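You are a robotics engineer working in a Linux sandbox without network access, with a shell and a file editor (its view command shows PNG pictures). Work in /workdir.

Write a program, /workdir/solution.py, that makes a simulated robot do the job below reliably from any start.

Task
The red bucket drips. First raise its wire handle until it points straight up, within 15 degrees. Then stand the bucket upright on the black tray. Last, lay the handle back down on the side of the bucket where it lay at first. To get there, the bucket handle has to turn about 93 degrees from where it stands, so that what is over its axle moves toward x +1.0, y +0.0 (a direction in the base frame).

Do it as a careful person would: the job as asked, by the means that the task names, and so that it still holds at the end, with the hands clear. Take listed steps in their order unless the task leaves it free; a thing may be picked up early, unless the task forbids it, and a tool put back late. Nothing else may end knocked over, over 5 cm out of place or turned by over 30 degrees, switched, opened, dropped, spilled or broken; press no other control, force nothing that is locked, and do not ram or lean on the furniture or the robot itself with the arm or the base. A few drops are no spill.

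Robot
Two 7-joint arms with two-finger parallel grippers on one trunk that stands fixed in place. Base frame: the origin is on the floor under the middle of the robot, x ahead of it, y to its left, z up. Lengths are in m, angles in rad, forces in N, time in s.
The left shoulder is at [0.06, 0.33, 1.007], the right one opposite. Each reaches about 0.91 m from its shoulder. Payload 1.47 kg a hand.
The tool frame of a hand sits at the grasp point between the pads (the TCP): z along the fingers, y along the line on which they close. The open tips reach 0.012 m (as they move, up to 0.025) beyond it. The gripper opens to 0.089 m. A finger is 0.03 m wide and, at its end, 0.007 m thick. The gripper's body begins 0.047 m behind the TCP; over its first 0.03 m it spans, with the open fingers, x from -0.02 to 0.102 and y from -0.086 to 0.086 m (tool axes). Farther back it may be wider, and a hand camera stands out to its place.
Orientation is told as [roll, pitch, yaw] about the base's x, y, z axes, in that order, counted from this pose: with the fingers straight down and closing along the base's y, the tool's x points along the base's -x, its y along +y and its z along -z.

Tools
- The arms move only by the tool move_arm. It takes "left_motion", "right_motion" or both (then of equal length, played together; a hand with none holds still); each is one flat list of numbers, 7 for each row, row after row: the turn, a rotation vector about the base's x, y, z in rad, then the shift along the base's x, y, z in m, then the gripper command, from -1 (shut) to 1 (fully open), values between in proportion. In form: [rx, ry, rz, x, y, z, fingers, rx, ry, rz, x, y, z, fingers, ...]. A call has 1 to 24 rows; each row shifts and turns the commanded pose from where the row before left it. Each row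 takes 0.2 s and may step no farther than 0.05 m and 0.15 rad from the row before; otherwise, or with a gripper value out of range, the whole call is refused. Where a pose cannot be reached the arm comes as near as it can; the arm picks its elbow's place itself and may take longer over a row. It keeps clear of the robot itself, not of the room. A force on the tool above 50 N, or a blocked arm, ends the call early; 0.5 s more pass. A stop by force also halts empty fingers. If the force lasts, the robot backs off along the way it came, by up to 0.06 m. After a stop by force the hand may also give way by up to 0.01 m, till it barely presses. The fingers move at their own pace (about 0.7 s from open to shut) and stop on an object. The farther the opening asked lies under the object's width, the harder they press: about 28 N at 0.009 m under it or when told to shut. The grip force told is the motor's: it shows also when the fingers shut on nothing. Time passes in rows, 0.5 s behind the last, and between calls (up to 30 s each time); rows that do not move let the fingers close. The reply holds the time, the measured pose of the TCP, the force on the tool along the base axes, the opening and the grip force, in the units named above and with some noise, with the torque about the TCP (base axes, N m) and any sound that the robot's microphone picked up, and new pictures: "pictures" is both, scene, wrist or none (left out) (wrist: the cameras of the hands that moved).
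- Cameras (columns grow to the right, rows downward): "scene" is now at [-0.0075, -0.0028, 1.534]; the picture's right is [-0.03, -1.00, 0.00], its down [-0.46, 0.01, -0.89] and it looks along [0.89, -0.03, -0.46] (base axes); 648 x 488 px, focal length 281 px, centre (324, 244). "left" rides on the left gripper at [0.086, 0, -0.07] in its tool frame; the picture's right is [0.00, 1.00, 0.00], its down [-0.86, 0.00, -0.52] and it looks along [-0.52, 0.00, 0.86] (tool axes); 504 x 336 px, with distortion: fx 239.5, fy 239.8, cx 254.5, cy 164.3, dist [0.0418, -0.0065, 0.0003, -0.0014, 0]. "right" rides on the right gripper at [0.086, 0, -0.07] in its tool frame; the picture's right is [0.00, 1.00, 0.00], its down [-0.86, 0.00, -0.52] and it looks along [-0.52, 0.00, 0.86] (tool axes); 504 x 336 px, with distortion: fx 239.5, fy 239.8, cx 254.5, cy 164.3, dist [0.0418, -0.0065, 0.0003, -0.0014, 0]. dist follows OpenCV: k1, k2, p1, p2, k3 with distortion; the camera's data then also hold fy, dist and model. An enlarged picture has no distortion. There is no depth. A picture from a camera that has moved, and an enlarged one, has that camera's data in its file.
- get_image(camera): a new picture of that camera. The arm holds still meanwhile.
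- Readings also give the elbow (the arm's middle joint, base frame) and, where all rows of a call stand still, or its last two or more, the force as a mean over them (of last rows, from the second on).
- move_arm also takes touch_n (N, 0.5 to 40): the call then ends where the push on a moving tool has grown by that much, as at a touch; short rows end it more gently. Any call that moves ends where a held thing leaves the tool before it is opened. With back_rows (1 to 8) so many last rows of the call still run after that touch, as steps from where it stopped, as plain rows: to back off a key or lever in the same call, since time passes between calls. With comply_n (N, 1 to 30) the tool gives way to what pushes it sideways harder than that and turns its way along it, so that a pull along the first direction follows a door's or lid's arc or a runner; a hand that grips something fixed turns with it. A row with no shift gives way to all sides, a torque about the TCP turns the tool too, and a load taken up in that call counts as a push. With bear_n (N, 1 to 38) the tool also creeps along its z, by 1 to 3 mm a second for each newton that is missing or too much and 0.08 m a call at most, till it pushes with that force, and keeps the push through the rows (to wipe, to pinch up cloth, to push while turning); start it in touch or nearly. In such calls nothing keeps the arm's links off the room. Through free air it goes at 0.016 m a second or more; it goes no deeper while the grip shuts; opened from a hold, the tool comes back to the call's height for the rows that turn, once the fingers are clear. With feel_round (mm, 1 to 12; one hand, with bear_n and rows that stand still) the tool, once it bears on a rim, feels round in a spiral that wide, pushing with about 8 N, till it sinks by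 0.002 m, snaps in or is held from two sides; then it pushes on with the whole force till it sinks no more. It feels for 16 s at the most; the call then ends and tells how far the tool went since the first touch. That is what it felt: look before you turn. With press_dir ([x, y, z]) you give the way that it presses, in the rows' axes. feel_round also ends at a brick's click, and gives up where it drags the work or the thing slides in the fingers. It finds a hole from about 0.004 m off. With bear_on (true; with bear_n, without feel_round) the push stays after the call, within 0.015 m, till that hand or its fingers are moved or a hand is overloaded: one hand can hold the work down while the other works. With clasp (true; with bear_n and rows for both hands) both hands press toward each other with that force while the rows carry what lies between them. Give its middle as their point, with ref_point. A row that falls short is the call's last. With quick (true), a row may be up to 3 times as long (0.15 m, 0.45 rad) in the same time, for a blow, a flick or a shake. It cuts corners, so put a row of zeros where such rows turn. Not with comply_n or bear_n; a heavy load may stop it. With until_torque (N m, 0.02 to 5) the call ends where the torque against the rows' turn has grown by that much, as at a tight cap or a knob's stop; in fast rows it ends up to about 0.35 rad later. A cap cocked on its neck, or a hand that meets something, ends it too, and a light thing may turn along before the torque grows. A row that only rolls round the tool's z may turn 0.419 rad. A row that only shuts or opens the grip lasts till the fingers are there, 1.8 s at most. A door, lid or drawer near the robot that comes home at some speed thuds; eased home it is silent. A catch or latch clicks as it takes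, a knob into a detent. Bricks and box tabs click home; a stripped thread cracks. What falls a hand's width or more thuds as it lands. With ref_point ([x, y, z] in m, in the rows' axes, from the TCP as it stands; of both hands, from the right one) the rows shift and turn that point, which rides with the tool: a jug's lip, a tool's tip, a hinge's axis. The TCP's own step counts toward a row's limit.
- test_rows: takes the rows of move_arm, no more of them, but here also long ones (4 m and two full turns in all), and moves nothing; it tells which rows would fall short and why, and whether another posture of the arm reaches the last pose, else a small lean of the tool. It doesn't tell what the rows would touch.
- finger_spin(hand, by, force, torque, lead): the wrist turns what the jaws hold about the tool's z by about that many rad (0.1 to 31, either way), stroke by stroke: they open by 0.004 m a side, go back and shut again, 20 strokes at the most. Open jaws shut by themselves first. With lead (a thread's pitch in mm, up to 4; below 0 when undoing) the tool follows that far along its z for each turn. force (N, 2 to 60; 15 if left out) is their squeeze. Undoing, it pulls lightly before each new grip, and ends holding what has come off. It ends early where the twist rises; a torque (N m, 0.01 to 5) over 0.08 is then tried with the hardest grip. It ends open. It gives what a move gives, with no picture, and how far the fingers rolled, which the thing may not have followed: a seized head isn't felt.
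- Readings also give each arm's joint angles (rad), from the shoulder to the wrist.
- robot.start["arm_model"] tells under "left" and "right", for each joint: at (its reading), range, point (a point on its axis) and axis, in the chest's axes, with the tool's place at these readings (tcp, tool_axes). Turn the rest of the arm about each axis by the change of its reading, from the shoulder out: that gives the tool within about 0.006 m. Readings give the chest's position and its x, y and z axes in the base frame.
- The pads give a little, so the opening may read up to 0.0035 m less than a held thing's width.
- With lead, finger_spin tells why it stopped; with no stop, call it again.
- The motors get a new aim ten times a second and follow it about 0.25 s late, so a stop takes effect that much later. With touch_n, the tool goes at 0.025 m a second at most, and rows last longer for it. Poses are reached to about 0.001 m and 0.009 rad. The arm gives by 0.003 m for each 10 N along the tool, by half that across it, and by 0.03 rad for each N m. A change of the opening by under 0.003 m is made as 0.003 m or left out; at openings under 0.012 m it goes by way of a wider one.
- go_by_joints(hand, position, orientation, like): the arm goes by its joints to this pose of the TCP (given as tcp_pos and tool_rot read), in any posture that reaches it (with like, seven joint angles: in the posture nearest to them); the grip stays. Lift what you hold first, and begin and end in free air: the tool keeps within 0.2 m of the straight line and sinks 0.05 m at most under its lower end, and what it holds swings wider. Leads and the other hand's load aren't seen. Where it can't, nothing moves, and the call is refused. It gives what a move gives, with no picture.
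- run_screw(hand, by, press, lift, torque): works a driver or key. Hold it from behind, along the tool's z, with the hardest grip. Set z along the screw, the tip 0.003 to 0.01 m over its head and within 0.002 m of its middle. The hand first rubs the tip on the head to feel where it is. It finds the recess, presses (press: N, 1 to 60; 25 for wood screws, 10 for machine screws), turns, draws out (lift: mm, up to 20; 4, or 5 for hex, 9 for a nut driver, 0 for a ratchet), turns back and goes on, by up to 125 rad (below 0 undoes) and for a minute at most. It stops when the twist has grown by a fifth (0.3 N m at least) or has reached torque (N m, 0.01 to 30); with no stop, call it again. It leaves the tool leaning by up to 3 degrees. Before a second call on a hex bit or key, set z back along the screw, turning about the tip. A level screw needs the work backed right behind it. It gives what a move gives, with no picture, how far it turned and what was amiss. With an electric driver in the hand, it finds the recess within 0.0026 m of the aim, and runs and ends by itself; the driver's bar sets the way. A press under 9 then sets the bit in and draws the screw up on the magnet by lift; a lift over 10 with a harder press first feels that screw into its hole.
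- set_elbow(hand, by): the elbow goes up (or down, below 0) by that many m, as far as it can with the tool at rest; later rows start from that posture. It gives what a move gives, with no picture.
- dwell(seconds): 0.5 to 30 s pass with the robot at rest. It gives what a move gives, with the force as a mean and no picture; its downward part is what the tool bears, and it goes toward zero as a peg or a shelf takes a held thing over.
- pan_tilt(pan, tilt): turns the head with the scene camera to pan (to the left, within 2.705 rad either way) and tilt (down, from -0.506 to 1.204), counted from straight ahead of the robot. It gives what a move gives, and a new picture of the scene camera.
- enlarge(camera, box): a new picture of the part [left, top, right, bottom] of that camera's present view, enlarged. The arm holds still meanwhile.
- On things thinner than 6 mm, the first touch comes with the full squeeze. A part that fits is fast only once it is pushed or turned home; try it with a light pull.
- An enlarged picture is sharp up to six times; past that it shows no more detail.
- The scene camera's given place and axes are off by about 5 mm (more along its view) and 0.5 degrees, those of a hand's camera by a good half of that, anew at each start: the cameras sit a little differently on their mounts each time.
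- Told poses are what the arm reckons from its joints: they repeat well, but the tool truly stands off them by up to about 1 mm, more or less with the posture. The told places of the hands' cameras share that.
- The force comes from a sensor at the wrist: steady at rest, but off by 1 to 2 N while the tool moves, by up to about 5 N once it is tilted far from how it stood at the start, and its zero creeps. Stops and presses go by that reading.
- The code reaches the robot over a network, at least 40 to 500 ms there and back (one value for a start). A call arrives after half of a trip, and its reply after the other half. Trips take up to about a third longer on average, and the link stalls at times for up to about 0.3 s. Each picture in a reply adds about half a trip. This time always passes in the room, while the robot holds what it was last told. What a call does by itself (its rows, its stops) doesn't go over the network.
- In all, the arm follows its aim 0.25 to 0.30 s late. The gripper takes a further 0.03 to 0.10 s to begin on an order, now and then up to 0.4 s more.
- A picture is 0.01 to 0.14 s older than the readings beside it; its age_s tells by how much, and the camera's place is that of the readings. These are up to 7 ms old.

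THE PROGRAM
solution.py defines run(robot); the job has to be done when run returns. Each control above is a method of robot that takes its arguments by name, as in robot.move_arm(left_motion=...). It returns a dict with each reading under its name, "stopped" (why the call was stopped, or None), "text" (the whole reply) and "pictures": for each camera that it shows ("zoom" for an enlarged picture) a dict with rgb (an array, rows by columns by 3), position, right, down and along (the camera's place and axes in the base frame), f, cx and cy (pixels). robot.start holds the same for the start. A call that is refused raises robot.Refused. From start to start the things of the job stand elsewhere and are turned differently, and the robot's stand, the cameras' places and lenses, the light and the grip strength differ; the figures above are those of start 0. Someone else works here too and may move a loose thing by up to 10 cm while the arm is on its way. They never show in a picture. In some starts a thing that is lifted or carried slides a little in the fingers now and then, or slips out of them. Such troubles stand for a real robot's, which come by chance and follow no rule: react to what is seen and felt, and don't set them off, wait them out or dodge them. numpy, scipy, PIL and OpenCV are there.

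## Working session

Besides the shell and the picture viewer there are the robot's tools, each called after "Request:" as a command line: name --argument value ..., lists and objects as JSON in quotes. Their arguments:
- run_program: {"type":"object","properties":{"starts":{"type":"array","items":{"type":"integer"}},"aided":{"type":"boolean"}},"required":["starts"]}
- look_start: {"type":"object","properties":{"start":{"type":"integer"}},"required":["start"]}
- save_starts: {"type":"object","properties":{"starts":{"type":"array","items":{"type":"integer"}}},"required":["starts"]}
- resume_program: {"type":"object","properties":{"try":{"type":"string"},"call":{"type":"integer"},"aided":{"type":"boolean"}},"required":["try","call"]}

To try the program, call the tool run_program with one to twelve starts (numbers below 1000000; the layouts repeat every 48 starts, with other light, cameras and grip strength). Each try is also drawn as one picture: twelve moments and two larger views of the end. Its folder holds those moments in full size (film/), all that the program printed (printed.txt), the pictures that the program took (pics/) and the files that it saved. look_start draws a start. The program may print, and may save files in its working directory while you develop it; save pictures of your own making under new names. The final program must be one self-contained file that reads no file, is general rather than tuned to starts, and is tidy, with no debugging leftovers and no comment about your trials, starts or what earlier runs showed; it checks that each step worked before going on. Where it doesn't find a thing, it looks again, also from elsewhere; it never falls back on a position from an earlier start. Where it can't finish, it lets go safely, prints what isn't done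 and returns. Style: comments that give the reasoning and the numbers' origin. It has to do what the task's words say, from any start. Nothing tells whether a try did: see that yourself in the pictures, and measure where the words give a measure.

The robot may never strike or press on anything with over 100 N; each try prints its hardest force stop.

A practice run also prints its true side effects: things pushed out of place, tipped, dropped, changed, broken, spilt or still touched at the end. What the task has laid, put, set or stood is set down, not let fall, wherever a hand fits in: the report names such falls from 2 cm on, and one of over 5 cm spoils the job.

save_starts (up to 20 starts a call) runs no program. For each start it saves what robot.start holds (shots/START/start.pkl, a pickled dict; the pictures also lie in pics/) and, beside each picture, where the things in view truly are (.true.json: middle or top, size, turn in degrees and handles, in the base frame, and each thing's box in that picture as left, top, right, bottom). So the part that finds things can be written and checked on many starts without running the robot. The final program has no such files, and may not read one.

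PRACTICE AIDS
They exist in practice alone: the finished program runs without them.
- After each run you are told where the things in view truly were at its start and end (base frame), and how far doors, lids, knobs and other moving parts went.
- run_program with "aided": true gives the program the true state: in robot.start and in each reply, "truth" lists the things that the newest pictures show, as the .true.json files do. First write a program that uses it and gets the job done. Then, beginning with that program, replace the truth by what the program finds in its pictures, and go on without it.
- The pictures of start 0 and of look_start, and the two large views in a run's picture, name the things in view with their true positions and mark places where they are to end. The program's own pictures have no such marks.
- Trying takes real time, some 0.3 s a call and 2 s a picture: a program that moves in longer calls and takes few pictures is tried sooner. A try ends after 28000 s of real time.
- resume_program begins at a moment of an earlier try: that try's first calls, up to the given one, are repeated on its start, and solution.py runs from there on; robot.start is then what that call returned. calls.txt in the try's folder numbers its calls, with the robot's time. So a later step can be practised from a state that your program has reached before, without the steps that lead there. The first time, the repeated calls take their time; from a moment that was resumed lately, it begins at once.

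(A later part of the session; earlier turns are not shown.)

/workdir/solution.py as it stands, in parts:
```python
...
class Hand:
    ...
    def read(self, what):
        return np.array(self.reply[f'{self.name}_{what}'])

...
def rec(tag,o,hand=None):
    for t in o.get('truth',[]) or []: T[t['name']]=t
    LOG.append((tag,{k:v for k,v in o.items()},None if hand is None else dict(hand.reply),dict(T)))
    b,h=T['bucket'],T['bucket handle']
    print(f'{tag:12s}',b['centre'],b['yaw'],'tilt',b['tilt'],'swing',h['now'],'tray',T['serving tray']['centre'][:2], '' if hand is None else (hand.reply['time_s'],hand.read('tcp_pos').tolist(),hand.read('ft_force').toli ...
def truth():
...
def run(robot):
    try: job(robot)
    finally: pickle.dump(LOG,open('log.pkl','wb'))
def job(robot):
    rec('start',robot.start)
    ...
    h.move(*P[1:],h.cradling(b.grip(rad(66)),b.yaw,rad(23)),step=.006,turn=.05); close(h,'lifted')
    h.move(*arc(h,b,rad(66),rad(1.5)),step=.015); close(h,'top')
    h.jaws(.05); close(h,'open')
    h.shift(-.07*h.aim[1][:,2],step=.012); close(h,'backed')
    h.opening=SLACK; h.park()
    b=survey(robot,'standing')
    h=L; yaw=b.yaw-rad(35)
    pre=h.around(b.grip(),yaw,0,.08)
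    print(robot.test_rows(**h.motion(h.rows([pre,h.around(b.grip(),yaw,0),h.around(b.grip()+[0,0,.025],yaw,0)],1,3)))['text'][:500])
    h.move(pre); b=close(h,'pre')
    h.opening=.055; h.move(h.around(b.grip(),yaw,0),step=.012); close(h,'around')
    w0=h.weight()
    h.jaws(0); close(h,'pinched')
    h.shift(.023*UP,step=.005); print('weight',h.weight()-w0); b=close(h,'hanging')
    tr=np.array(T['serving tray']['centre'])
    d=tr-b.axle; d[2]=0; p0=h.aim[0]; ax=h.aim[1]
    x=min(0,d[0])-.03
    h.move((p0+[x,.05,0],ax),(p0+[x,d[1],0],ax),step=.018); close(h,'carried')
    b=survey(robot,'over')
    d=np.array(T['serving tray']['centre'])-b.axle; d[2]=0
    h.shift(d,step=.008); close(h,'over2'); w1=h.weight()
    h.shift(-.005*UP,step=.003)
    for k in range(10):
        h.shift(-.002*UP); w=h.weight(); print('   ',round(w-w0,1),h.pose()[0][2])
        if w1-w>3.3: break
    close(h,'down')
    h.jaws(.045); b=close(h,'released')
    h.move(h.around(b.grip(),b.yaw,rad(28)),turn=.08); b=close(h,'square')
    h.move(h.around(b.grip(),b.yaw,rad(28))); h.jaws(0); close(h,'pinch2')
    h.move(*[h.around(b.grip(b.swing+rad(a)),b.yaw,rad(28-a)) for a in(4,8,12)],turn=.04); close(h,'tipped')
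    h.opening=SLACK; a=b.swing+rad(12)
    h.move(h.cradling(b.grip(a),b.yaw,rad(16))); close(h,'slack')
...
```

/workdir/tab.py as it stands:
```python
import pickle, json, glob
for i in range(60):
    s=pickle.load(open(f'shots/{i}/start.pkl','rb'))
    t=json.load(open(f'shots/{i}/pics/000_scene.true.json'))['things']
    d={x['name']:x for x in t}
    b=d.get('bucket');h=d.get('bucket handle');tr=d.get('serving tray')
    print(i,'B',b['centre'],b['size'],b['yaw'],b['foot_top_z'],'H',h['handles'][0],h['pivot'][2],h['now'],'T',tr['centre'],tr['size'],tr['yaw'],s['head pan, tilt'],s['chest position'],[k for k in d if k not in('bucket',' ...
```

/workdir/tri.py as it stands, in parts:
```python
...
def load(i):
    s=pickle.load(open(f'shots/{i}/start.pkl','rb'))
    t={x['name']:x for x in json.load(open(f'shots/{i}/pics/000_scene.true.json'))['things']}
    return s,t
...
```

View /workdir/runs/010_start10/film.png

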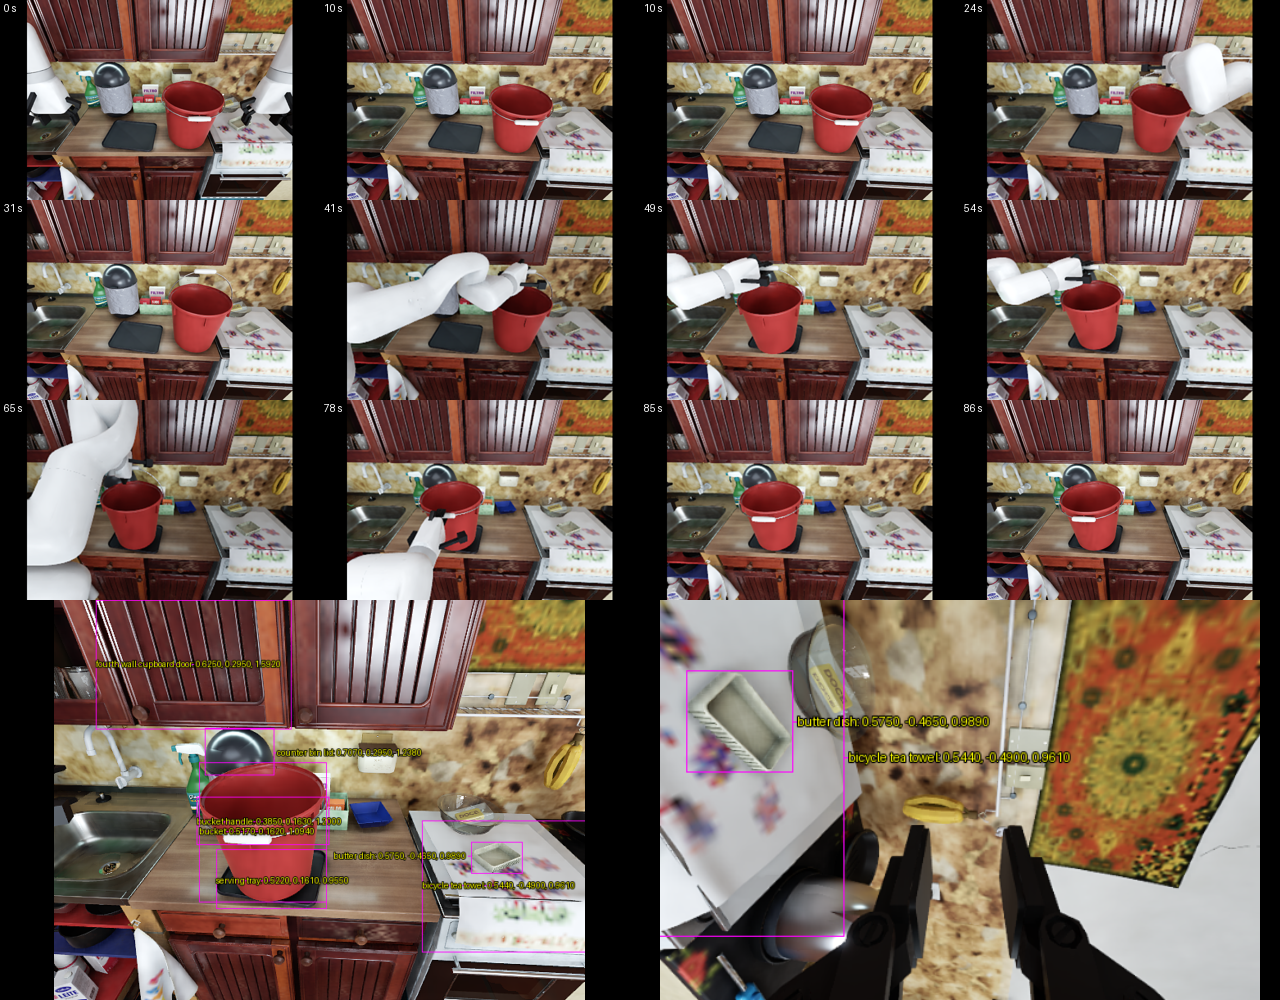

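```bash
cd /workdir && ls runs/010_start10/pics | tr '\n' ' '; python3 tab.py | head -70
```

```text
000_left.json 000_left.png 000_right.json 000_right.png 000_scene.json 000_scene.png 002_left.json 002_left.png 005_right.json 005_right.png 006_scene.json 006_scene.png 007_scene.json 007_scene.png 008_zoom.json 008_zoom.png 009_zoom.json 009_zoom.png 011_right.json 011_right.png 013_right.json 013_right.png 014_zoom.json 014_zoom.png 017_right.json 017_right.png 019_right.json 019_right.png 022_right.json 022_right.png 024_right.json 024_right.png 026_right.json 026_right.png 029_scene.json 029_scene.png 030_zoom.json 030_zoom.png 031_zoom.json 031_zoom.png 035_left.json 035_left.png 037_left.json 037_left.png 040_left.json 040_left.png 044_left.json 044_left.png 047_left.json 047_left.png 048_scene.json 048_scene.png 049_zoom.json 049_zoom.png 050_zoom.json 050_zoom.png 052_left.json 052_left.png 063_left.json 063_left.png 065_left.json 065_left.png 067_left.json 067_left.png 071_left.json 071_left.png 073_left.json 073_left.png 076_left.json 076_left.png 078_left.json 078_left.png 081_left.json 081_left.png 083_left.json 083_left.png 085_left.json 085_left.png 088_scene.json 088_scene.png 089_zoom.json 089_zoom.png 090_zoom.json 090_zoom.png 0 B [0.644, -0.132, 1.08] [0.28, 0.276, 0.265] -92.0 [0.948, 1.213] H [0.498, -0.128, 1.185] 1.193 93.0 T [0.659, 0.165, 0.955] [0.27, 0.2, 0.014] -90.0 [-0.03, 0.48] [-0.0002, -0.0001, 1.007] []
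1 B [0.68, -0.15, 1.08] [0.28, 0.276, 0.265] -90.0 [0.948, 1.213] H [0.534, -0.15, 1.185] 1.193 93.0 T [0.681, 0.19, 0.955] [0.27, 0.2, 0.014] -88.0 [0.077, 0.517] [0.0, -0.0001, 1.007] []
2 B [0.68, -0.15, 1.08] [0.28, 0.276, 0.265] -90.0 [0.948, 1.213] H [0.534, -0.15, 1.185] 1.193 93.0 T [0.665, 0.266, 0.955] [0.27, 0.2, 0.014] -105.0 [0.028, 0.442] [0.0001, 0.0, 1.007] []
3 B [0.63, -0.2, 1.08] [0.28, 0.276, 0.265] -90.0 [0.948, 1.213] H [0.484, -0.2, 1.185] 1.193 93.0 T [0.614, 0.232, 0.955] [0.27, 0.2, 0.014] -95.0 [-0.068, 0.682] [-0.0001, 0.0001, 1.0072] []
4 B [0.68, -0.1, 1.08] [0.28, 0.276, 0.265] -90.0 [0.948, 1.213] H [0.534, -0.1, 1.185] 1.193 93.0 T [0.66, 0.257, 0.955] [0.27, 0.2, 0.014] 101.0 [-0.033, 0.503] [0.0001, -0.0001, 1.0069] []
5 B [0.63, -0.2, 1.08] [0.28, 0.276, 0.265] -90.0 [0.948, 1.213] H [0.484, -0.2, 1.185] 1.193 93.0 T [0.621, 0.165, 0.955] [0.27, 0.2, 0.014] 81.0 [-0.021, 0.599] [0.0, -0.0002, 1.0069] []
6 B [0.68, -0.15, 1.08] [0.28, 0.276, 0.265] -90.0 [0.948, 1.213] H [0.534, -0.15, 1.185] 1.193 93.0 T [0.662, 0.282, 0.955] [0.27, 0.2, 0.014] -91.0 [0.044, 0.552] [-0.0, -0.0001, 1.0071] []
7 B [0.63, -0.2, 1.08] [0.28, 0.276, 0.265] -90.0 [0.948, 1.213] H [0.484, -0.2, 1.185] 1.193 93.0 T [0.615, 0.182, 0.955] [0.27, 0.2, 0.014] -94.0 [-0.103, 0.606] [-0.0001, -0.0001, 1.0071] []
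8 B [0.63, -0.15, 1.08] [0.28, 0.276, 0.265] -90.0 [0.948, 1.213] H [0.484, -0.15, 1.185] 1.193 93.0 T [0.615, 0.171, 0.955] [0.27, 0.2, 0.014] 99.0 [0.042, 0.62] [-0.0, 0.0, 1.007] []
9 B [0.63, -0.15, 1.08] [0.28, 0.276, 0.265] -90.0 [0.948, 1.213] H [0.484, -0.15, 1.185] 1.193 93.0 T [0.642, 0.147, 0.955] [0.27, 0.2, 0.014] -89.0 [0.028, 0.658] [-0.0, 0.0, 1.0071] []
10 B [0.53, -0.15, 1.08] [0.28, 0.276, 0.265] -90.0 [0.948, 1.213] H [0.384, -0.15, 1.185] 1.193 93.0 T [0.522, 0.161, 0.955] [0.27, 0.2, 0.014] 83.0 [-0.002, 0.564] [0.0, 0.0001, 1.0072] ['counter bin lid', 'cooker lid']
11 B [0.63, -0.15, 1.08] [0.28, 0.276, 0.265] -90.0 [0.948, 1.213] H [0.484, -0.15, 1.185] 1.193 93.0 T [0.605, 0.18, 0.955] [0.27, 0.2, 0.014] 75.0 [-0.113, 0.667] [0.0001, 0.0002, 1.007] []
12 B [0.68, -0.1, 1.08] [0.28, 0.276, 0.265] -90.0 [0.948, 1.213] H [0.534, -0.1, 1.185] 1.193 93.0 T [0.636, 0.191, 0.955] [0.27, 0.2, 0.014] -88.0 [0.18, 0.442] [-0.0001, -0.0, 1.0071] []
13 B [0.68, -0.2, 1.08] [0.28, 0.276, 0.265] -90.0 [0.948, 1.213] H [0.534, -0.2, 1.185] 1.193 93.0 T [0.641, 0.118, 0.955] [0.27, 0.2, 0.014] -98.0 [-0.105, 0.611] [0.0, -0.0001, 1.007] []
14 B [0.63, -0.1, 1.08] [0.28, 0.276, 0.265] -90.0 [0.948, 1.213] H [0.484, -0.1, 1.185] 1.193 93.0 T [0.592, 0.221, 0.955] [0.27, 0.2, 0.014] -82.0 [0.131, 0.553] [-0.0, 0.0001, 1.0072] []
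15 B [0.63, -0.2, 1.08] [0.28, 0.276, 0.265] -90.0 [0.948, 1.213] H [0.484, -0.2, 1.185] 1.193 93.0 T [0.596, 0.126, 0.955] [0.27, 0.2, 0.014] -87.0 [-0.072, 0.478] [-0.0001, 0.0001, 1.0069] []
16 B [0.63, -0.1, 1.08] [0.28, 0.276, 0.265] -90.0 [0.948, 1.213] H [0.484, -0.1, 1.185] 1.193 93.0 T [0.607, 0.26, 0.955] [0.27, 0.2, 0.014] 78.0 [0.106, 0.501] [-0.0002, 0.0001, 1.0069] []
17 B [0.626, -0.089, 1.08] [0.28, 0.276, 0.265] -77.0 [0.948, 1.213] H [0.484, -0.121, 1.185] 1.193 93.0 T [0.59, 0.322, 0.955] [0.27, 0.2, 0.014] -88.0 [0.08, 0.642] [0.0001, -0.0001, 1.007] []
18 B [0.63, -0.15, 1.08] [0.28, 0.276, 0.265] -90.0 [0.948, 1.213] H [0.484, -0.15, 1.185] 1.193 93.0 T [0.603, 0.214, 0.955] [0.27, 0.2, 0.014] -83.0 [0.052, 0.579] [-0.0001, -0.0, 1.0069] []
19 B [0.615, -0.158, 1.08] [0.28, 0.276, 0.265] -91.0 [0.948, 1.213] H [0.469, -0.156, 1.185] 1.193 93.0 T [0.659, 0.165, 0.955] [0.27, 0.2, 0.014] -90.0 [-0.166, 0.548] [0.0001, -0.0, 1.0069] []
20 B [0.63, -0.15, 1.08] [0.28, 0.276, 0.265] -90.0 [0.948, 1.213] H [0.484, -0.15, 1.185] 1.193 93.0 T [0.63, 0.308, 0.955] [0.27, 0.2, 0.014] -96.0 [0.129, 0.524] [0.0001, -0.0001, 1.007] []
21 B [0.63, -0.1, 1.08] [0.28, 0.276, 0.265] -90.0 [0.948, 1.213] H [0.484, -0.1, 1.185] 1.193 93.0 T [0.604, 0.284, 0.955] [0.27, 0.2, 0.014] -106.0 [0.04, 0.6] [0.0002, 0.0001, 1.007] []
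22 B [0.68, -0.15, 1.08] [0.28, 0.276, 0.265] -90.0 [0.948, 1.213] H [0.534, -0.15, 1.185] 1.193 93.0 T [0.663, 0.234, 0.955] [0.27, 0.2, 0.014] -105.0 [-0.047, 0.623] [-0.0001, 0.0, 1.0069] []
23 B [0.617, -0.112, 1.08] [0.28, 0.276, 0.265] -96.0 [0.948, 1.213] H [0.472, -0.096, 1.185] 1.193 93.0 T [0.621, 0.209, 0.955] [0.27, 0.2, 0.014] -85.0 [0.024, 0.648] [-0.0001, -0.0002, 1.007] []
24 B [0.68, -0.15, 1.08] [0.28, 0.276, 0.265] -90.0 [0.948, 1.213] H [0.534, -0.15, 1.185] 1.193 93.0 T [0.657, 0.255, 0.955] [0.27, 0.2, 0.014] 99.0 [-0.086, 0.621] [0.0001, -0.0, 1.0069] []
25 B [0.68, -0.1, 1.08] [0.28, 0.276, 0.265] -90.0 [0.948, 1.213] H [0.534, -0.1, 1.185] 1.193 93.0 T [0.642, 0.267, 0.955] [0.27, 0.2, 0.014] -93.0 [-0.075, 0.545] [0.0001, -0.0001, 1.0068] []
26 B [0.68, -0.1, 1.08] [0.28, 0.276, 0.265] -90.0 [0.948, 1.213] H [0.534, -0.1, 1.185] 1.193 93.0 T [0.668, 0.354, 0.955] [0.27, 0.2, 0.014] 84.0 [0.148, 0.593] [0.0, 0.0, 1.007] []
27 B [0.68, -0.2, 1.08] [0.28, 0.276, 0.265] -90.0 [0.948, 1.213] H [0.534, -0.2, 1.185] 1.193 93.0 T [0.644, 0.097, 0.955] [0.27, 0.2, 0.014] -94.0 [-0.086, 0.585] [-0.0001, -0.0001, 1.0071] []
28 B [0.68, -0.2, 1.08] [0.28, 0.276, 0.265] -90.0 [0.948, 1.213] H [0.534, -0.2, 1.185] 1.193 93.0 T [0.65, 0.25, 0.955] [0.27, 0.2, 0.014] -90.0 [0.023, 0.654] [-0.0001, 0.0001, 1.0072] []
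29 B [0.629, -0.093, 1.08] [0.28, 0.276, 0.265] -88.0 [0.948, 1.213] H [0.483, -0.098, 1.185] 1.193 93.0 T [0.659, 0.215, 0.955] [0.27, 0.2, 0.014] -90.0 [0.04, 0.496] [-0.0001, 0.0002, 1.0072] []
30 B [0.68, -0.1, 1.08] [0.28, 0.276, 0.265] -90.0 [0.948, 1.213] H [0.534, -0.1, 1.185] 1.193 93.0 T [0.679, 0.196, 0.955] [0.27, 0.2, 0.014] -88.0 [-0.065, 0.426] [0.0001, -0.0001, 1.0068] []
31 B [0.63, -0.1, 1.08] [0.28, 0.276, 0.265] -90.0 [0.948, 1.213] H [0.484, -0.1, 1.185] 1.193 93.0 T [0.608, 0.325, 0.955] [0.27, 0.2, 0.014] -71.0 [0.171, 0.653] [-0.0001, -0.0, 1.0071] []
32 B [0.68, -0.15, 1.08] [0.28, 0.276, 0.265] -90.0 [0.948, 1.213] H [0.534, -0.15, 1.185] 1.193 93.0 T [0.671, 0.252, 0.955] [0.27, 0.2, 0.014] -86.0 [-0.045, 0.508] [-0.0001, -0.0, 1.0069] []
33 B [0.68, -0.15, 1.08] [0.28, 0.276, 0.265] -90.0 [0.948, 1.213] H [0.534, -0.15, 1.185] 1.193 93.0 T [0.643, 0.204, 0.955] [0.27, 0.2, 0.014] -94.0 [0.044, 0.531] [-0.0, 0.0001, 1.007] []
34 B [0.63, -0.2, 1.08] [0.28, 0.276, 0.265] -90.0 [0.948, 1.213] H [0.484, -0.2, 1.185] 1.193 93.0 T [0.6, 0.112, 0.955] [0.27, 0.2, 0.014] -81.0 [-0.216, 0.62] [-0.0001, 0.0001, 1.0069] []
35 B [0.68, -0.2, 1.08] [0.28, 0.276, 0.265] -90.0 [0.948, 1.213] H [0.534, -0.2, 1.185] 1.193 93.0 T [0.669, 0.193, 0.955] [0.27, 0.2, 0.014] -102.0 [0.017, 0.494] [-0.0002, 0.0001, 1.0069] []
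36 B [0.687, -0.204, 1.08] [0.28, 0.276, 0.265] -92.0 [0.948, 1.213] H [0.541, -0.198, 1.185] 1.193 93.0 T [0.709, 0.115, 0.955] [0.27, 0.2, 0.014] -90.0 [-0.145, 0.393] [-0.0001, 0.0001, 1.007] []
37 B [0.58, -0.1, 1.08] [0.28, 0.276, 0.265] -90.0 [0.948, 1.213] H [0.434, -0.1, 1.185] 1.193 93.0 T [0.585, 0.251, 0.955] [0.27, 0.2, 0.014] -92.0 [-0.089, 0.709] [-0.0001, -0.0001, 1.007] ['counter bin lid', 'cooker lid']
38 B [0.63, -0.1, 1.08] [0.28, 0.276, 0.265] -90.0 [0.948, 1.213] H [0.484, -0.1, 1.185] 1.193 93.0 T [0.601, 0.27, 0.955] [0.27, 0.2, 0.014] 84.0 [0.154, 0.693] [0.0, -0.0001, 1.007] []
39 B [0.68, -0.15, 1.08] [0.28, 0.276, 0.265] -90.0 [0.948, 1.213] H [0.534, -0.15, 1.185] 1.193 93.0 T [0.653, 0.209, 0.955] [0.27, 0.2, 0.014] 75.0 [-0.087, 0.637] [0.0001, -0.0001, 1.0072] []
40 B [0.63, -0.2, 1.08] [0.28, 0.276, 0.265] -90.0 [0.948, 1.213] H [0.484, -0.2, 1.185] 1.193 93.0 T [0.602, 0.158, 0.955] [0.27, 0.2, 0.014] -85.0 [-0.216, 0.653] [-0.0, 0.0002, 1.007] []
41 B [0.68, -0.2, 1.08] [0.28, 0.276, 0.265] -90.0 [0.948, 1.213] H [0.534, -0.2, 1.185] 1.193 93.0 T [0.677, 0.177, 0.955] [0.27, 0.2, 0.014] -83.0 [-0.017, 0.548] [0.0001, 0.0, 1.007] []
42 B [0.68, -0.2, 1.08] [0.28, 0.276, 0.265] -90.0 [0.948, 1.213] H [0.534, -0.2, 1.185] 1.193 93.0 T [0.646, 0.204, 0.955] [0.27, 0.2, 0.014] -86.0 [-0.028, 0.555] [0.0, -0.0001, 1.0072] []
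43 B [0.68, -0.15, 1.08] [0.28, 0.276, 0.265] -90.0 [0.948, 1.213] H [0.534, -0.15, 1.185] 1.193 93.0 T [0.668, 0.279, 0.955] [0.27, 0.2, 0.014] -88.0 [0.009, 0.611] [-0.0, -0.0, 1.0073] []
44 B [0.68, -0.15, 1.08] [0.28, 0.276, 0.265] -90.0 [0.948, 1.213] H [0.534, -0.15, 1.185] 1.193 93.0 T [0.661, 0.157, 0.955] [0.27, 0.2, 0.014] -87.0 [-0.108, 0.531] [0.0, -0.0, 1.0071] []
45 B [0.63, -0.15, 1.08] [0.28, 0.276, 0.265] -90.0 [0.948, 1.213] H [0.484, -0.15, 1.185] 1.193 93.0 T [0.627, 0.227, 0.955] [0.27, 0.2, 0.014] 97.0 [0.017, 0.66] [0.0, -0.0, 1.007] []
46 B [0.63, -0.2, 1.08] [0.28, 0.276, 0.265] -90.0 [0.948, 1.213] H [0.484, -0.2, 1.185] 1.193 93.0 T [0.618, 0.216, 0.955] [0.27, 0.2, 0.014] -82.0 [-0.11, 0.606] [0.0, -0.0001, 1.007] []
47 B [0.63, -0.2, 1.08] [0.28, 0.276, 0.265] -90.0 [0.948, 1.213] H [0.484, -0.2, 1.185] 1.193 93.0 T [0.592, 0.132, 0.955] [0.27, 0.2, 0.014] 87.0 [-0.019, 0.695] [-0.0002, -0.0001, 1.0071] []
48 B [0.644, -0.132, 1.08] [0.28, 0.276, 0.265] -92.0 [0.948, 1.213] H [0.498, -0.128, 1.185] 1.193 93.0 T [0.659, 0.165, 0.955] [0.27, 0.2, 0.014] -90.0 [0.016, 0.677] [0.0001, -0.0, 1.0067] []
49 B [0.68, -0.15, 1.08] [0.28, 0.276, 0.265] -90.0 [0.948, 1.213] H [0.534, -0.15, 1.185] 1.193 93.0 T [0.681, 0.19, 0.955] [0.27, 0.2, 0.014] -88.0 [0.056, 0.635] [-0.0001, 0.0, 1.0069] []
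50 B [0.68, -0.15, 1.08] [0.28, 0.276, 0.265] -90.0 [0.948, 1.213] H [0.534, -0.15, 1.185] 1.193 93.0 T [0.665, 0.266, 0.955] [0.27, 0.2, 0.014] -105.0 [0.122, 0.665] [-0.0001, -0.0, 1.007] []
51 B [0.63, -0.2, 1.08] [0.28, 0.276, 0.265] -90.0 [0.948, 1.213] H [0.484, -0.2, 1.185] 1.193 93.0 T [0.614, 0.232, 0.955] [0.27, 0.2, 0.014] -95.0 [0.04, 0.667] [0.0001, 0.0001, 1.007] []
52 B [0.68, -0.1, 1.08] [0.28, 0.276, 0.265] -90.0 [0.948, 1.213] H [0.534, -0.1, 1.185] 1.193 93.0 T [0.66, 0.257, 0.955] [0.27, 0.2, 0.014] 101.0 [0.028, 0.6] [0.0001, 0.0001, 1.0072] []
53 B [0.63, -0.2, 1.08] [0.28, 0.276, 0.265] -90.0 [0.948, 1.213] H [0.484, -0.2, 1.185] 1.193 93.0 T [0.621, 0.165, 0.955] [0.27, 0.2, 0.014] 81.0 [-0.108, 0.456] [0.0002, -0.0, 1.0068] []
54 B [0.68, -0.15, 1.08] [0.28, 0.276, 0.265] -90.0 [0.948, 1.213] H [0.534, -0.15, 1.185] 1.193 93.0 T [0.662, 0.282, 0.955] [0.27, 0.2, 0.014] -91.0 [-0.087, 0.56] [0.0, -0.0, 1.007] []
55 B [0.63, -0.2, 1.08] [0.28, 0.276, 0.265] -90.0 [0.948, 1.213] H [0.484, -0.2, 1.185] 1.193 93.0 T [0.615, 0.182, 0.955] [0.27, 0.2, 0.014] -94.0 [0.058, 0.562] [0.0, 0.0, 1.007] []
56 B [0.63, -0.15, 1.08] [0.28, 0.276, 0.265] -90.0 [0.948, 1.213] H [0.484, -0.15, 1.185] 1.193 93.0 T [0.615, 0.171, 0.955] [0.27, 0.2, 0.014] 99.0 [-0.115, 0.578] [0.0, 0.0001, 1.007] []
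57 B [0.63, -0.15, 1.08] [0.28, 0.276, 0.265] -90.0 [0.948, 1.213] H [0.484, -0.15, 1.185] 1.193 93.0 T [0.642, 0.147, 0.955] [0.27, 0.2, 0.014] -89.0 [-0.173, 0.552] [-0.0, 0.0001, 1.0068] []
58 B [0.53, -0.15, 1.08] [0.28, 0.276, 0.265] -90.0 [0.948, 1.213] H [0.384, -0.15, 1.185] 1.193 93.0 T [0.522, 0.161, 0.955] [0.27, 0.2, 0.014] 83.0 [-0.066, 0.733] [0.0001, -0.0001, 1.007] ['counter bin lid', 'cooker lid']
59 B [0.63, -0.15, 1.08] [0.28, 0.276, 0.265] -90.0 [0.948, 1.213] H [0.484, -0.15, 1.185] 1.193 93.0 T [0.605, 0.18, 0.955] [0.27, 0.2, 0.014] 75.0 [-0.129, 0.48] [-0.0, 0.0001, 1.007] []
```

```bash
cd /workdir && python3 - <<'E'
s=open('solution.py').read()
s=s.replace("""    print(f'{tag:12s}',b['centre']""","""    tprint(f'{tag:12s}',b['centre']""")
s=s.replace("LOG=[]\n","LOG=[]\ndef tprint(*a):\n    print(*a,file=open('trace.txt','a'))\n")
s=s.replace("    print(robot.test_rows","    tprint(robot.test_rows").replace("print('weight'","tprint('weight'").replace("print('   ',round","tprint('   ',round")
s=s.replace("    try: job(robot)\n","    try: job(robot)\n    except Exception as e: print('EXC',repr(e))\n")
open('solution.py','w').write(s)
E
cp solution.py aided1.py; python3 -c "
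import json
for t in json.load(open('shots/20/pics/000_scene.true.json')): print(t['name'],t.get('centre'))" 2>&1 | head -30
```

```text
Traceback (most recent call last):
  File "<string>", line 3, in <module>
    for t in json.load(open('shots/20/pics/000_scene.true.json')): print(t['name'],t.get('centre'))
                                                                         ~^^^^^^^^
TypeError: string indices must be integers, not 'str'
```

Request:
run_program --starts '[20,26,36,17,37,31,23,2]' --aided true

```text
start 20: the program ran to its end; ended at 99 s after 78 calls; force stops 0; side effects: none; picture: runs/011_start20/film.png
truly, at the start (base frame, m): bucket handle middle [0.497, -0.15, 1.186], turned to 93.0 degrees (shut 93.0, open -93.0); bucket middle [0.63, -0.15, 1.08], turned -90.0 degrees; serving tray middle [0.63, 0.308, 0.955], turned -96.0 degrees; igniter button middle [0.495, -0.312, 0.887], slid to -0.0 (shut 0.0, open 0.004); flowered tea towel loop middle [0.501, 0.52, 0.868], turned -90.0 degrees; bicycle tea towel middle [0.644, -0.49, 0.961], its own corners [[0.487, -0.312, 0.869], [0.487, -0.669, 0.867], [0.853, -0.665, 0.977], [0.855, -0.309, 0.977]], 85% lying open; butter dish middle [0.675, -0.465, 0.989], turned -65.0 degrees
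truly, at the end (base frame, m): bucket handle middle [0.488, 0.31, 1.203], turned to 93.0 degrees (shut 93.0, open -93.0); bucket middle [0.614, 0.31, 1.09], turned -90.0 degrees; serving tray middle [0.63, 0.308, 0.955], turned -96.0 degrees
truly, parts that move: bucket handle turns from 93 (shut) to -93 (open) degrees: 93 at the start, -2.8 to 93 on the way, 93 at the end; igniter button slides from 0 (shut) to 4 (open) mm: -0 at the start, -0 to -0 on the way, -0 at the end; right counter drawer slides from 0 (shut) to 328 (open) mm: 0 at the start, 0 to 0 on the way, 0 at the end; fifth wall cupboard door turns from 0 (shut) to 100 (open) degrees: 0 at the start, 0 to 0 on the way, 0 at the end; salt box lid turns from 0 (shut) to 85 (open) degrees: -0 at the start, -0 to -0 on the way, -0 at the end; counter bin lid turns from 0 (shut) to 80 (open) degrees: -0 at the start, -0 to -0 on the way, -0 at the end; fourth wall cupboard door turns from 0 (shut) to 100 (open) degrees: 0 at the start, 0 to 0 on the way, 0 at the end; spray bottle trigger turns from 0 (shut) to 20 (open) degrees: -0 at the start, -0 to -0 on the way, -0 at the end

start 26: the program ran to its end; ended at 105 s after 81 calls; force stops 0; side effects: none; picture: runs/011_start26/film.png
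truly, at the start (base frame, m): bucket handle middle [0.547, -0.1, 1.186], turned to 93.0 degrees (shut 93.0, open -93.0); bucket middle [0.68, -0.1, 1.08], turned -90.0 degrees; serving tray middle [0.668, 0.354, 0.955], turned 84.0 degrees
truly, at the end (base frame, m): bucket handle middle [0.525, 0.341, 1.203], turned to 93.0 degrees (shut 93.0, open -93.0); bucket middle [0.651, 0.358, 1.09], turned -83.0 degrees; serving tray middle [0.668, 0.354, 0.955], turned 84.0 degrees
truly, parts that move: bucket handle turns from 93 (shut) to -93 (open) degrees: 93 at the start, -3.8 to 93 on the way, 93 at the end; right counter drawer slides from 0 (shut) to 328 (open) mm: 0 at the start, 0 to 0 on the way, 0 at the end; fifth wall cupboard door turns from 0 (shut) to 100 (open) degrees: 0 at the start, 0 to 0 on the way, 0 at the end; salt box lid turns from 0 (shut) to 85 (open) degrees: -0 at the start, -0 to -0 on the way, -0 at the end; counter bin lid turns from 0 (shut) to 80 (open) degrees: -0 at the start, -0 to -0 on the way, -0 at the end; fourth wall cupboard door turns from 0 (shut) to 100 (open) degrees: 0 at the start, 0 to 0 on the way, 0 at the end; spray bottle trigger turns from 0 (shut) to 20 (open) degrees: -0 at the start, -0 to -0 on the way, -0 at the end; left counter drawer slides from 0 (shut) to 328 (open) mm: 0 at the start, 0 to 0 on the way, 0 at the end
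SHORT [0.4806 0.3545 1.235 ] [0.48602543 0.35108545 1.218     ] time_s: 95.5
left_tcp_pos: [0.4806, 0.3545, 1.235]
left_tool_rot: [-1.702, -0.049, 1.48]
left_ft_force: [-10.2, 2.3, 32.4]
left_ft_torque: [0.17, -0.17, -0.08]
left_opening: 0.0321
left_gripper_force: 0.3
left_joint angles: [1.96, 0.656, -2.611, 2.714, -0.799, -1.189, -0.689]
left_elbow: [0.03, 0.188, 1.267]
right_tcp_pos: [0.32, -0.4299, 1.3295]
right_tool_rot: [1.396, 0.0, -1.572]
right_ft_force: [-0.1, 0.1, -0.2]
right_ft_torque: [0.03, -0.06, -0.04]
right_opening: 0.0303
right_gripper_force: 0.1
right_joint angles: [0.063, -1.419, -0.29, 2.58, -0.124, 0.571, -1.747]
right_elbow: [-0.2209, 
SHORT [0.489  0.3494 1.1879] [0.48572488 0.3510802  1.19538512] time_s: 99.0
left_tcp_pos: [0.489, 0.3494, 1.1879]
left_tool_rot: [-1.567, 0.014, 1.581]
left_ft_force: [-3.9, 0.8, 16.6]
left_ft_torque: [0.07, -0.55, -0.14]
left_opening: 0.0483
left_gripper_force: 9.3
left_joint angles: [2.004, 0.761, -2.566, 2.794, -0.773, -1.005, -0.593]
left_elbow: [0.0139, 0.1629, 1.2489]
right_tcp_pos: [0.3205, -0.4298, 1.3294]
right_tool_rot: [1.395, 0.0, -1.572]
right_ft_force: [-0.3, 0.0, 0.0]
right_ft_torque: [0.03, -0.03, -0.01]
right_opening: 0.0303
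right_gripper_force: 0.1
right_joint angles: [0.063, -1.419, -0.29, 2.58, -0.124, 0.571, -1.747]
right_elbow: [-0.2
SHORT [0.421  0.3479 1.1757] [0.41900411 0.34868948 1.18816572] time_s: 101.8
left_tcp_pos: [0.421, 0.3479, 1.1757]
left_tool_rot: [-1.539, 0.019, 1.583]
left_ft_force: [-0.6, 0.6, -0.5]
left_ft_torque: [0.0, -0.06, -0.11]
left_opening: 0.0453
left_gripper_force: 0.1
left_joint angles: [2.054, 0.984, -2.834, 2.93, -1.096, -1.04, -0.41]
left_elbow: [-0.0261, 0.1309, 1.211]
right_tcp_pos: [0.321, -0.4293, 1.3291]
right_tool_rot: [1.395, -0.002, -1.572]
right_ft_force: [-0.1, 0.2, 0.1]
right_ft_torque: [0.03, -0.01, -0.05]
right_opening: 0.0303
right_gripper_force: 0.2
right_joint angles: [0.063, -1.419, -0.29, 2.58, -0.124, 0.571, -1.747]
right_elbow: [-0.22

start 36: the program ran to its end; ended at 146 s after 96 calls; force stops 0; side effects: none; picture: runs/011_start36/film.png
truly, at the start (base frame, m): bucket handle middle [0.554, -0.199, 1.186], turned to 93.0 degrees (shut 93.0, open -93.0); bucket middle [0.687, -0.204, 1.08], turned -92.0 degrees; serving tray middle [0.709, 0.115, 0.955], turned -90.0 degrees; igniter button middle [0.545, -0.362, 0.887], slid to -0.0 (shut 0.0, open 0.004); flowered tea towel loop middle [0.551, 0.47, 0.868], turned -90.0 degrees
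truly, at the end (base frame, m): bucket handle middle [0.684, -0.204, 1.326], turned to 1.9 degrees (shut 93.0, open -93.0); bucket middle [0.688, -0.204, 1.08], turned -92.0 degrees; serving tray middle [0.709, 0.115, 0.955], turned -90.0 degrees
truly, parts that move: bucket handle turns from 93 (shut) to -93 (open) degrees: 93 at the start, 1.9 to 93 on the way, 1.9 at the end; igniter button slides from 0 (shut) to 4 (open) mm: -0 at the start, -0 to -0 on the way, -0 at the end; right counter drawer slides from 0 (shut) to 328 (open) mm: 0 at the start, 0 to 0 on the way, 0 at the end; fifth wall cupboard door turns from 0 (shut) to 100 (open) degrees: 0 at the start, 0 to 0 on the way, 0 at the end; salt box lid turns from 0 (shut) to 85 (open) degrees: -0 at the start, -0 to -0 on the way, -0 at the end; counter bin lid turns from 0 (shut) to 80 (open) degrees: -0 at the start, -0 to -0 on the way, -0 at the end; fourth wall cupboard door turns from 0 (shut) to 100 (open) degrees: 0 at the start, 0 to 0 on the way, 0 at the end; third wall cupboard door turns from 0 (shut) to 100 (open) degrees: 0 at the start, 0 to 0 on the way, 0 at the end
, 0.0, 2.2]
left_ft_torque: [0.08, 0.24, 0.1]
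left_opening: 0.03
left_gripper_force: 0.1
left_joint angles: [0.841, 0.763, -1.695, 0.504, -1.803, -1.056, 1.496]
left_elbow: [0.2309, 0.217, 1.2229]
left hand out of reach, approached as far as the arm can: row 1 (row 1: the arm is stretched; short by 0.026 m and 0.017 rad)
right_tcp_pos: [0.3205, -0.4292, 1.3298]
right_tool_rot: [1.395, 0.002, -1.574]
right_ft_force: [-2.0, 1.7, -1.1]
right_ft_torque: [-0.06, -0.22, -0.25]
right_opening
SHORT [0.5826 0.0495 1.2558] [ 0.55243475 -0.19926596  1.25855226] time_s: 120.4
left_tcp_pos: [0.5826, 0.0495, 1.2558]
left_tool_rot: [-1.265, 0.039, 1.311]
left_ft_force: [-0.6, 0.2, 2.2]
left_ft_torque: [0.07, 0.26, 0.05]
left_opening: 0.03
left_gripper_force: 0.1
left_joint angles: [1.864, 0.628, -1.988, 1.616, -1.96, -0.614, 0.99]
left_elbow: [0.0609, 0.1678, 1.2568]
right_tcp_pos: [0.3205, -0.4292, 1.3298]
right_tool_rot: [1.395, 0.002, -1.574]
right_ft_force: [-2.5, 1.5, -0.9]
right_ft_torque: [-0.04, -0.2, -0.21]
right_opening: 0.03
right_gripper_force: 0.0
right_joint angles: [0.12, -1.436, -0.307, 2.574, -0.234, 0.583, -1.66]
right_elbow: [-0.22, -0
SHORT [ 0.5454 -0.1025  1.2348] [ 0.52110173 -0.19817178  1.208     ] time_s: 129.7
left_tcp_pos: [0.5454, -0.1025, 1.2348]
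left_tool_rot: [-1.365, -0.002, 1.452]
left_ft_force: [-0.4, 0.6, 2.1]
left_ft_torque: [-0.01, 0.26, 0.01]
left_opening: 0.03
left_gripper_force: 0.1
left_joint angles: [1.642, 1.145, -2.054, 1.112, -2.107, -0.834, 1.833]
left_elbow: [0.088, 0.0709, 1.15]
right_tcp_pos: [0.3204, -0.4292, 1.3298]
right_tool_rot: [1.395, 0.002, -1.574]
right_ft_force: [-2.1, 1.7, -1.3]
right_ft_torque: [-0.05, -0.24, -0.24]
right_opening: 0.03
right_gripper_force: 0.0
right_joint angles: [0.12, -1.436, -0.307, 2.574, -0.234, 0.583, -1.66]
right_elbow: [-0.22,
SHORT [ 0.5224 -0.1864  1.1895] [ 0.52080132 -0.19816129  1.18538512] time_s: 137.4
left_tcp_pos: [0.5224, -0.1864, 1.1895]
left_tool_rot: [-1.552, 0.005, 1.527]
left_ft_force: [-0.4, 0.6, 1.9]
left_ft_torque: [-0.01, 0.26, 0.01]
left_opening: 0.0448
left_gripper_force: 0.0
left_joint angles: [1.33, 1.424, -2.679, 0.548, -1.768, -1.126, 2.429]
left_elbow: [0.15, 0.0609, 1.096]
left hand out of reach, approached as far as the arm can: row 2 (row 2: the arm is stretched; short by 0.005 m and 0.0 rad)
right_tcp_pos: [0.3205, -0.4293, 1.3298]
right_tool_rot: [1.395, 0.002, -1.574]
right_ft_force: [-2.3, 1.4, -0.8]
right_ft_torque: [-0.04, -0.18, -0.19]
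right_opening

start 17: the program ran to its end; ended at 89 s after 76 calls; force stops 0; side effects: none; picture: runs/011_start17/film.png
truly, at the start (base frame, m): bucket handle middle [0.496, -0.118, 1.186], turned to 93.0 degrees (shut 93.0, open -93.0); bucket middle [0.626, -0.089, 1.08], turned -77.0 degrees; serving tray middle [0.59, 0.322, 0.955], turned -88.0 degrees; igniter button middle [0.495, -0.312, 0.887], slid to -0.0 (shut 0.0, open 0.004); flowered tea towel loop middle [0.501, 0.52, 0.868], turned -90.0 degrees; bicycle tea towel middle [0.644, -0.49, 0.961], its own corners [[0.487, -0.312, 0.869], [0.487, -0.669, 0.867], [0.853, -0.665, 0.977], [0.855, -0.309, 0.977]], 85% lying open; butter dish middle [0.675, -0.465, 0.989], turned -65.0 degrees
truly, at the end (base frame, m): bucket handle middle [0.455, 0.29, 1.2], turned to 93.0 degrees (shut 93.0, open -93.0); bucket middle [0.584, 0.319, 1.094], turned -77.0 degrees; serving tray middle [0.59, 0.322, 0.955], turned -88.0 degrees
truly, parts that move: bucket handle turns from 93 (shut) to -93 (open) degrees: 93 at the start, 2 to 93 on the way, 93 at the end; igniter button slides from 0 (shut) to 4 (open) mm: -0 at the start, -0 to -0 on the way, -0 at the end; right counter drawer slides from 0 (shut) to 328 (open) mm: 0 at the start, 0 to 0 on the way, 0 at the end; fifth wall cupboard door turns from 0 (shut) to 100 (open) degrees: 0 at the start, 0 to 0 on the way, 0 at the end; salt box lid turns from 0 (shut) to 85 (open) degrees: -0 at the start, -0 to -0 on the way, -0 at the end; counter bin lid turns from 0 (shut) to 80 (open) degrees: -0 at the start, -0 to -0 on the way, -0 at the end; fourth wall cupboard door turns from 0 (shut) to 100 (open) degrees: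 0 at the start, 0 to 0 on the way, 0 at the end; spray bottle trigger turns from 0 (shut) to 20 (open) degrees: -0 at the start, -0 to -0 on the way, -0 at the end

start 37: the program ran to its end; ended at 88 s after 77 calls; force stops 0; side effects: none; picture: runs/011_start37/film.png
truly, at the start (base frame, m): bucket handle middle [0.447, -0.1, 1.186], turned to 93.0 degrees (shut 93.0, open -93.0); bucket middle [0.58, -0.1, 1.08], turned -90.0 degrees; serving tray middle [0.585, 0.251, 0.955], turned -92.0 degrees; igniter button middle [0.445, -0.262, 0.887], slid to -0.0 (shut 0.0, open 0.004); butter dish middle [0.625, -0.415, 0.989], turned -65.0 degrees; bicycle tea towel middle [0.594, -0.44, 0.961], its own corners [[0.437, -0.262, 0.869], [0.437, -0.619, 0.867], [0.803, -0.615, 0.977], [0.805, -0.259, 0.977]], 85% lying open; counter bin lid middle [0.757, 0.345, 1.238], turned to -0.0 degrees (shut 0.0, open 80.0); cooker lid middle [0.675, -0.446, 0.974], turned to -0.0 degrees (shut 0.0, open 91.0)
truly, at the end (base frame, m): bucket handle middle [0.449, 0.252, 1.2], turned to 93.0 degrees (shut 93.0, open -93.0); bucket middle [0.582, 0.251, 1.094], turned -91.0 degrees; serving tray middle [0.585, 0.251, 0.955], turned -92.0 degrees; fourth wall cupboard door middle [0.675, 0.345, 1.592], turned to 0.0 degrees (shut 0.0, open 100.0)
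truly, parts that move: bucket handle turns from 93 (shut) to -93 (open) degrees: 93 at the start, 2 to 93 on the way, 93 at the end; igniter button slides from 0 (shut) to 4 (open) mm: -0 at the start, -0 to -0 on the way, -0 at the end; counter bin lid turns from 0 (shut) to 80 (open) degrees: -0 at the start, -0 to -0 on the way, -0 at the end; cooker lid turns from 0 (shut) to 91 (open) degrees: -0 at the start, -0 to -0 on the way, -0 at the end; fourth wall cupboard door turns from 0 (shut) to 100 (open) degrees: 0 at the start, 0 to 0 on the way, 0 at the end; right counter drawer slides from 0 (shut) to 328 (open) mm: 0 at the start, 0 to 0 on the way, 0 at the end; fifth wall cupboard door turns from 0 (shut) to 100 (open) degrees: 0 at the start, 0 to 0 on the way, 0 at the end; salt box lid turns from 0 (shut) to 85 (open) degrees: -0 at the start, -0 to -0 on the way, -0 at the end

start 31: the program ran to its end; ended at 102 s after 82 calls; force stops 0; side effects: none; picture: runs/011_start31/film.png
truly, at the start (base frame, m): bucket handle middle [0.497, -0.1, 1.186], turned to 93.0 degrees (shut 93.0, open -93.0); bucket middle [0.63, -0.1, 1.08], turned -90.0 degrees; serving tray middle [0.608, 0.325, 0.955], turned -71.0 degrees; bicycle tea towel middle [0.644, -0.44, 0.961], its own corners [[0.487, -0.262, 0.869], [0.487, -0.619, 0.867], [0.853, -0.615, 0.977], [0.855, -0.259, 0.977]], 85% lying open; butter dish middle [0.675, -0.415, 0.989], turned -65.0 degrees
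truly, at the end (base frame, m): bucket handle middle [0.472, 0.319, 1.188], turned to 93.0 degrees (shut 93.0, open -93.0); bucket middle [0.61, 0.321, 1.09], turned -90.0 degrees; serving tray middle [0.608, 0.325, 0.955], turned -71.0 degrees
truly, parts that move: bucket handle turns from 93 (shut) to -93 (open) degrees: 93 at the start, -2.8 to 93 on the way, 93 at the end; igniter button slides from 0 (shut) to 4 (open) mm: -0 at the start, -0 to -0 on the way, -0 at the end; right counter drawer slides from 0 (shut) to 328 (open) mm: 0 at the start, 0 to 0 on the way, 0 at the end; fifth wall cupboard door turns from 0 (shut) to 100 (open) degrees: 0 at the start, 0 to 0 on the way, 0 at the end; salt box lid turns from 0 (shut) to 85 (open) degrees: -0 at the start, -0 to -0 on the way, -0 at the end; counter bin lid turns from 0 (shut) to 80 (open) degrees: -0 at the start, -0 to -0 on the way, -0 at the end; fourth wall cupboard door turns from 0 (shut) to 100 (open) degrees: 0 at the start, 0 to 0 on the way, 0 at the end; spray bottle trigger turns from 0 (shut) to 20 (open) degrees: -0 at the start, -0 to -0 on the way, -0 at the end

start 23: the program ran to its end; ended at 90 s after 77 calls; force stops 0; side effects: none; picture: runs/011_start23/film.png
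truly, at the start (base frame, m): bucket handle middle [0.485, -0.098, 1.186], turned to 93.0 degrees (shut 93.0, open -93.0); bucket middle [0.617, -0.112, 1.08], turned -96.0 degrees; serving tray middle [0.621, 0.209, 0.955], turned -85.0 degrees; igniter button middle [0.495, -0.312, 0.887], slid to -0.0 (shut 0.0, open 0.004); flowered tea towel loop middle [0.501, 0.52, 0.868], turned -90.0 degrees; bicycle tea towel middle [0.644, -0.49, 0.961], its own corners [[0.487, -0.312, 0.869], [0.487, -0.669, 0.867], [0.853, -0.665, 0.977], [0.855, -0.309, 0.977]], 85% lying open; butter dish middle [0.675, -0.465, 0.989], turned -65.0 degrees
truly, at the end (base frame, m): bucket handle middle [0.484, 0.221, 1.188], turned to 93.0 degrees (shut 93.0, open -93.0); bucket middle [0.622, 0.212, 1.09], turned -94.0 degrees; serving tray middle [0.621, 0.209, 0.955], turned -85.0 degrees
truly, parts that move: bucket handle turns from 93 (shut) to -93 (open) degrees: 93 at the start, 2.2 to 93 on the way, 93 at the end; igniter button slides from 0 (shut) to 4 (open) mm: -0 at the start, -0 to -0 on the way, -0 at the end; right counter drawer slides from 0 (shut) to 328 (open) mm: 0 at the start, 0 to 0 on the way, 0 at the end; fifth wall cupboard door turns from 0 (shut) to 100 (open) degrees: 0 at the start, 0 to 0 on the way, 0 at the end; salt box lid turns from 0 (shut) to 85 (open) degrees: -0 at the start, -0 to -0 on the way, -0 at the end; counter bin lid turns from 0 (shut) to 80 (open) degrees: -0 at the start, -0 to -0 on the way, -0 at the end; fourth wall cupboard door turns from 0 (shut) to 100 (open) degrees: 0 at the start, 0 to 0 on the way, 0 at the end; left counter drawer slides from 0 (shut) to 328 (open) mm: 0 at the start, 0 to 0 on the way,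 0 at the end

start 2: the program ran to its end; ended at 96 s after 85 calls; force stops 0; side effects: none; picture: runs/011_start2/film.png
truly, at the start (base frame, m): bucket handle middle [0.547, -0.15, 1.186], turned to 93.0 degrees (shut 93.0, open -93.0); bucket middle [0.68, -0.15, 1.08], turned -90.0 degrees; serving tray middle [0.665, 0.266, 0.955], turned -105.0 degrees; igniter button middle [0.545, -0.312, 0.887], slid to -0.0 (shut 0.0, open 0.004)
truly, at the end (base frame, m): bucket handle middle [0.526, 0.281, 1.188], turned to 93.0 degrees (shut 93.0, open -93.0); bucket middle [0.661, 0.249, 1.09], turned -104.0 degrees; serving tray middle [0.664, 0.266, 0.955], turned -105.0 degrees
truly, parts that move: bucket handle turns from 93 (shut) to -93 (open) degrees: 93 at the start, -2.4 to 93 on the way, 93 at the end; igniter button slides from 0 (shut) to 4 (open) mm: -0 at the start, -0 to -0 on the way, -0 at the end; right counter drawer slides from 0 (shut) to 328 (open) mm: 0 at the start, 0 to 0 on the way, 0 at the end; fifth wall cupboard door turns from 0 (shut) to 100 (open) degrees: 0 at the start, 0 to 0 on the way, 0 at the end; salt box lid turns from 0 (shut) to 85 (open) degrees: -0 at the start, -0 to -0 on the way, -0 at the end; counter bin lid turns from 0 (shut) to 80 (open) degrees: -0 at the start, -0 to -0 on the way, -0 at the end; fourth wall cupboard door turns from 0 (shut) to 100 (open) degrees: 0 at the start, 0 to 0 on the way, 0 at the end; spray bottle trigger turns from 0 (shut) to 20 (open) degrees: -0 at the start, -0 to -0 on the way, -0 at the end
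SHORT [0.6277 0.2694 1.3437] [0.62731903 0.269      1.34988501] time_s: 79.4
left_tcp_pos: [0.6277, 0.2694, 1.3437]
left_tool_rot: [-1.363, -0.011, 1.484]
left_ft_force: [0.6, -0.3, -3.1]
left_ft_torque: [-0.01, -0.13, 0.03]
left_opening: 0.0307
left_gripper_force: 0.8
left_joint angles: [1.909, 0.185, -2.096, 1.405, -2.494, -0.52, 1.084]
left_elbow: [0.094, 0.2881, 1.2999]
right_tcp_pos: [0.3204, -0.4316, 1.3295]
right_tool_rot: [1.396, -0.004, -1.569]
right_ft_force: [-0.2, -1.9, -0.1]
right_ft_torque: [0.05, -0.01, 0.32]
right_opening: 0.0304
right_gripper_force: 0.0
right_joint angles: [0.099, -1.429, -0.307, 2.574, -0.188, 0.578, -1.709]
right_elbow:
```

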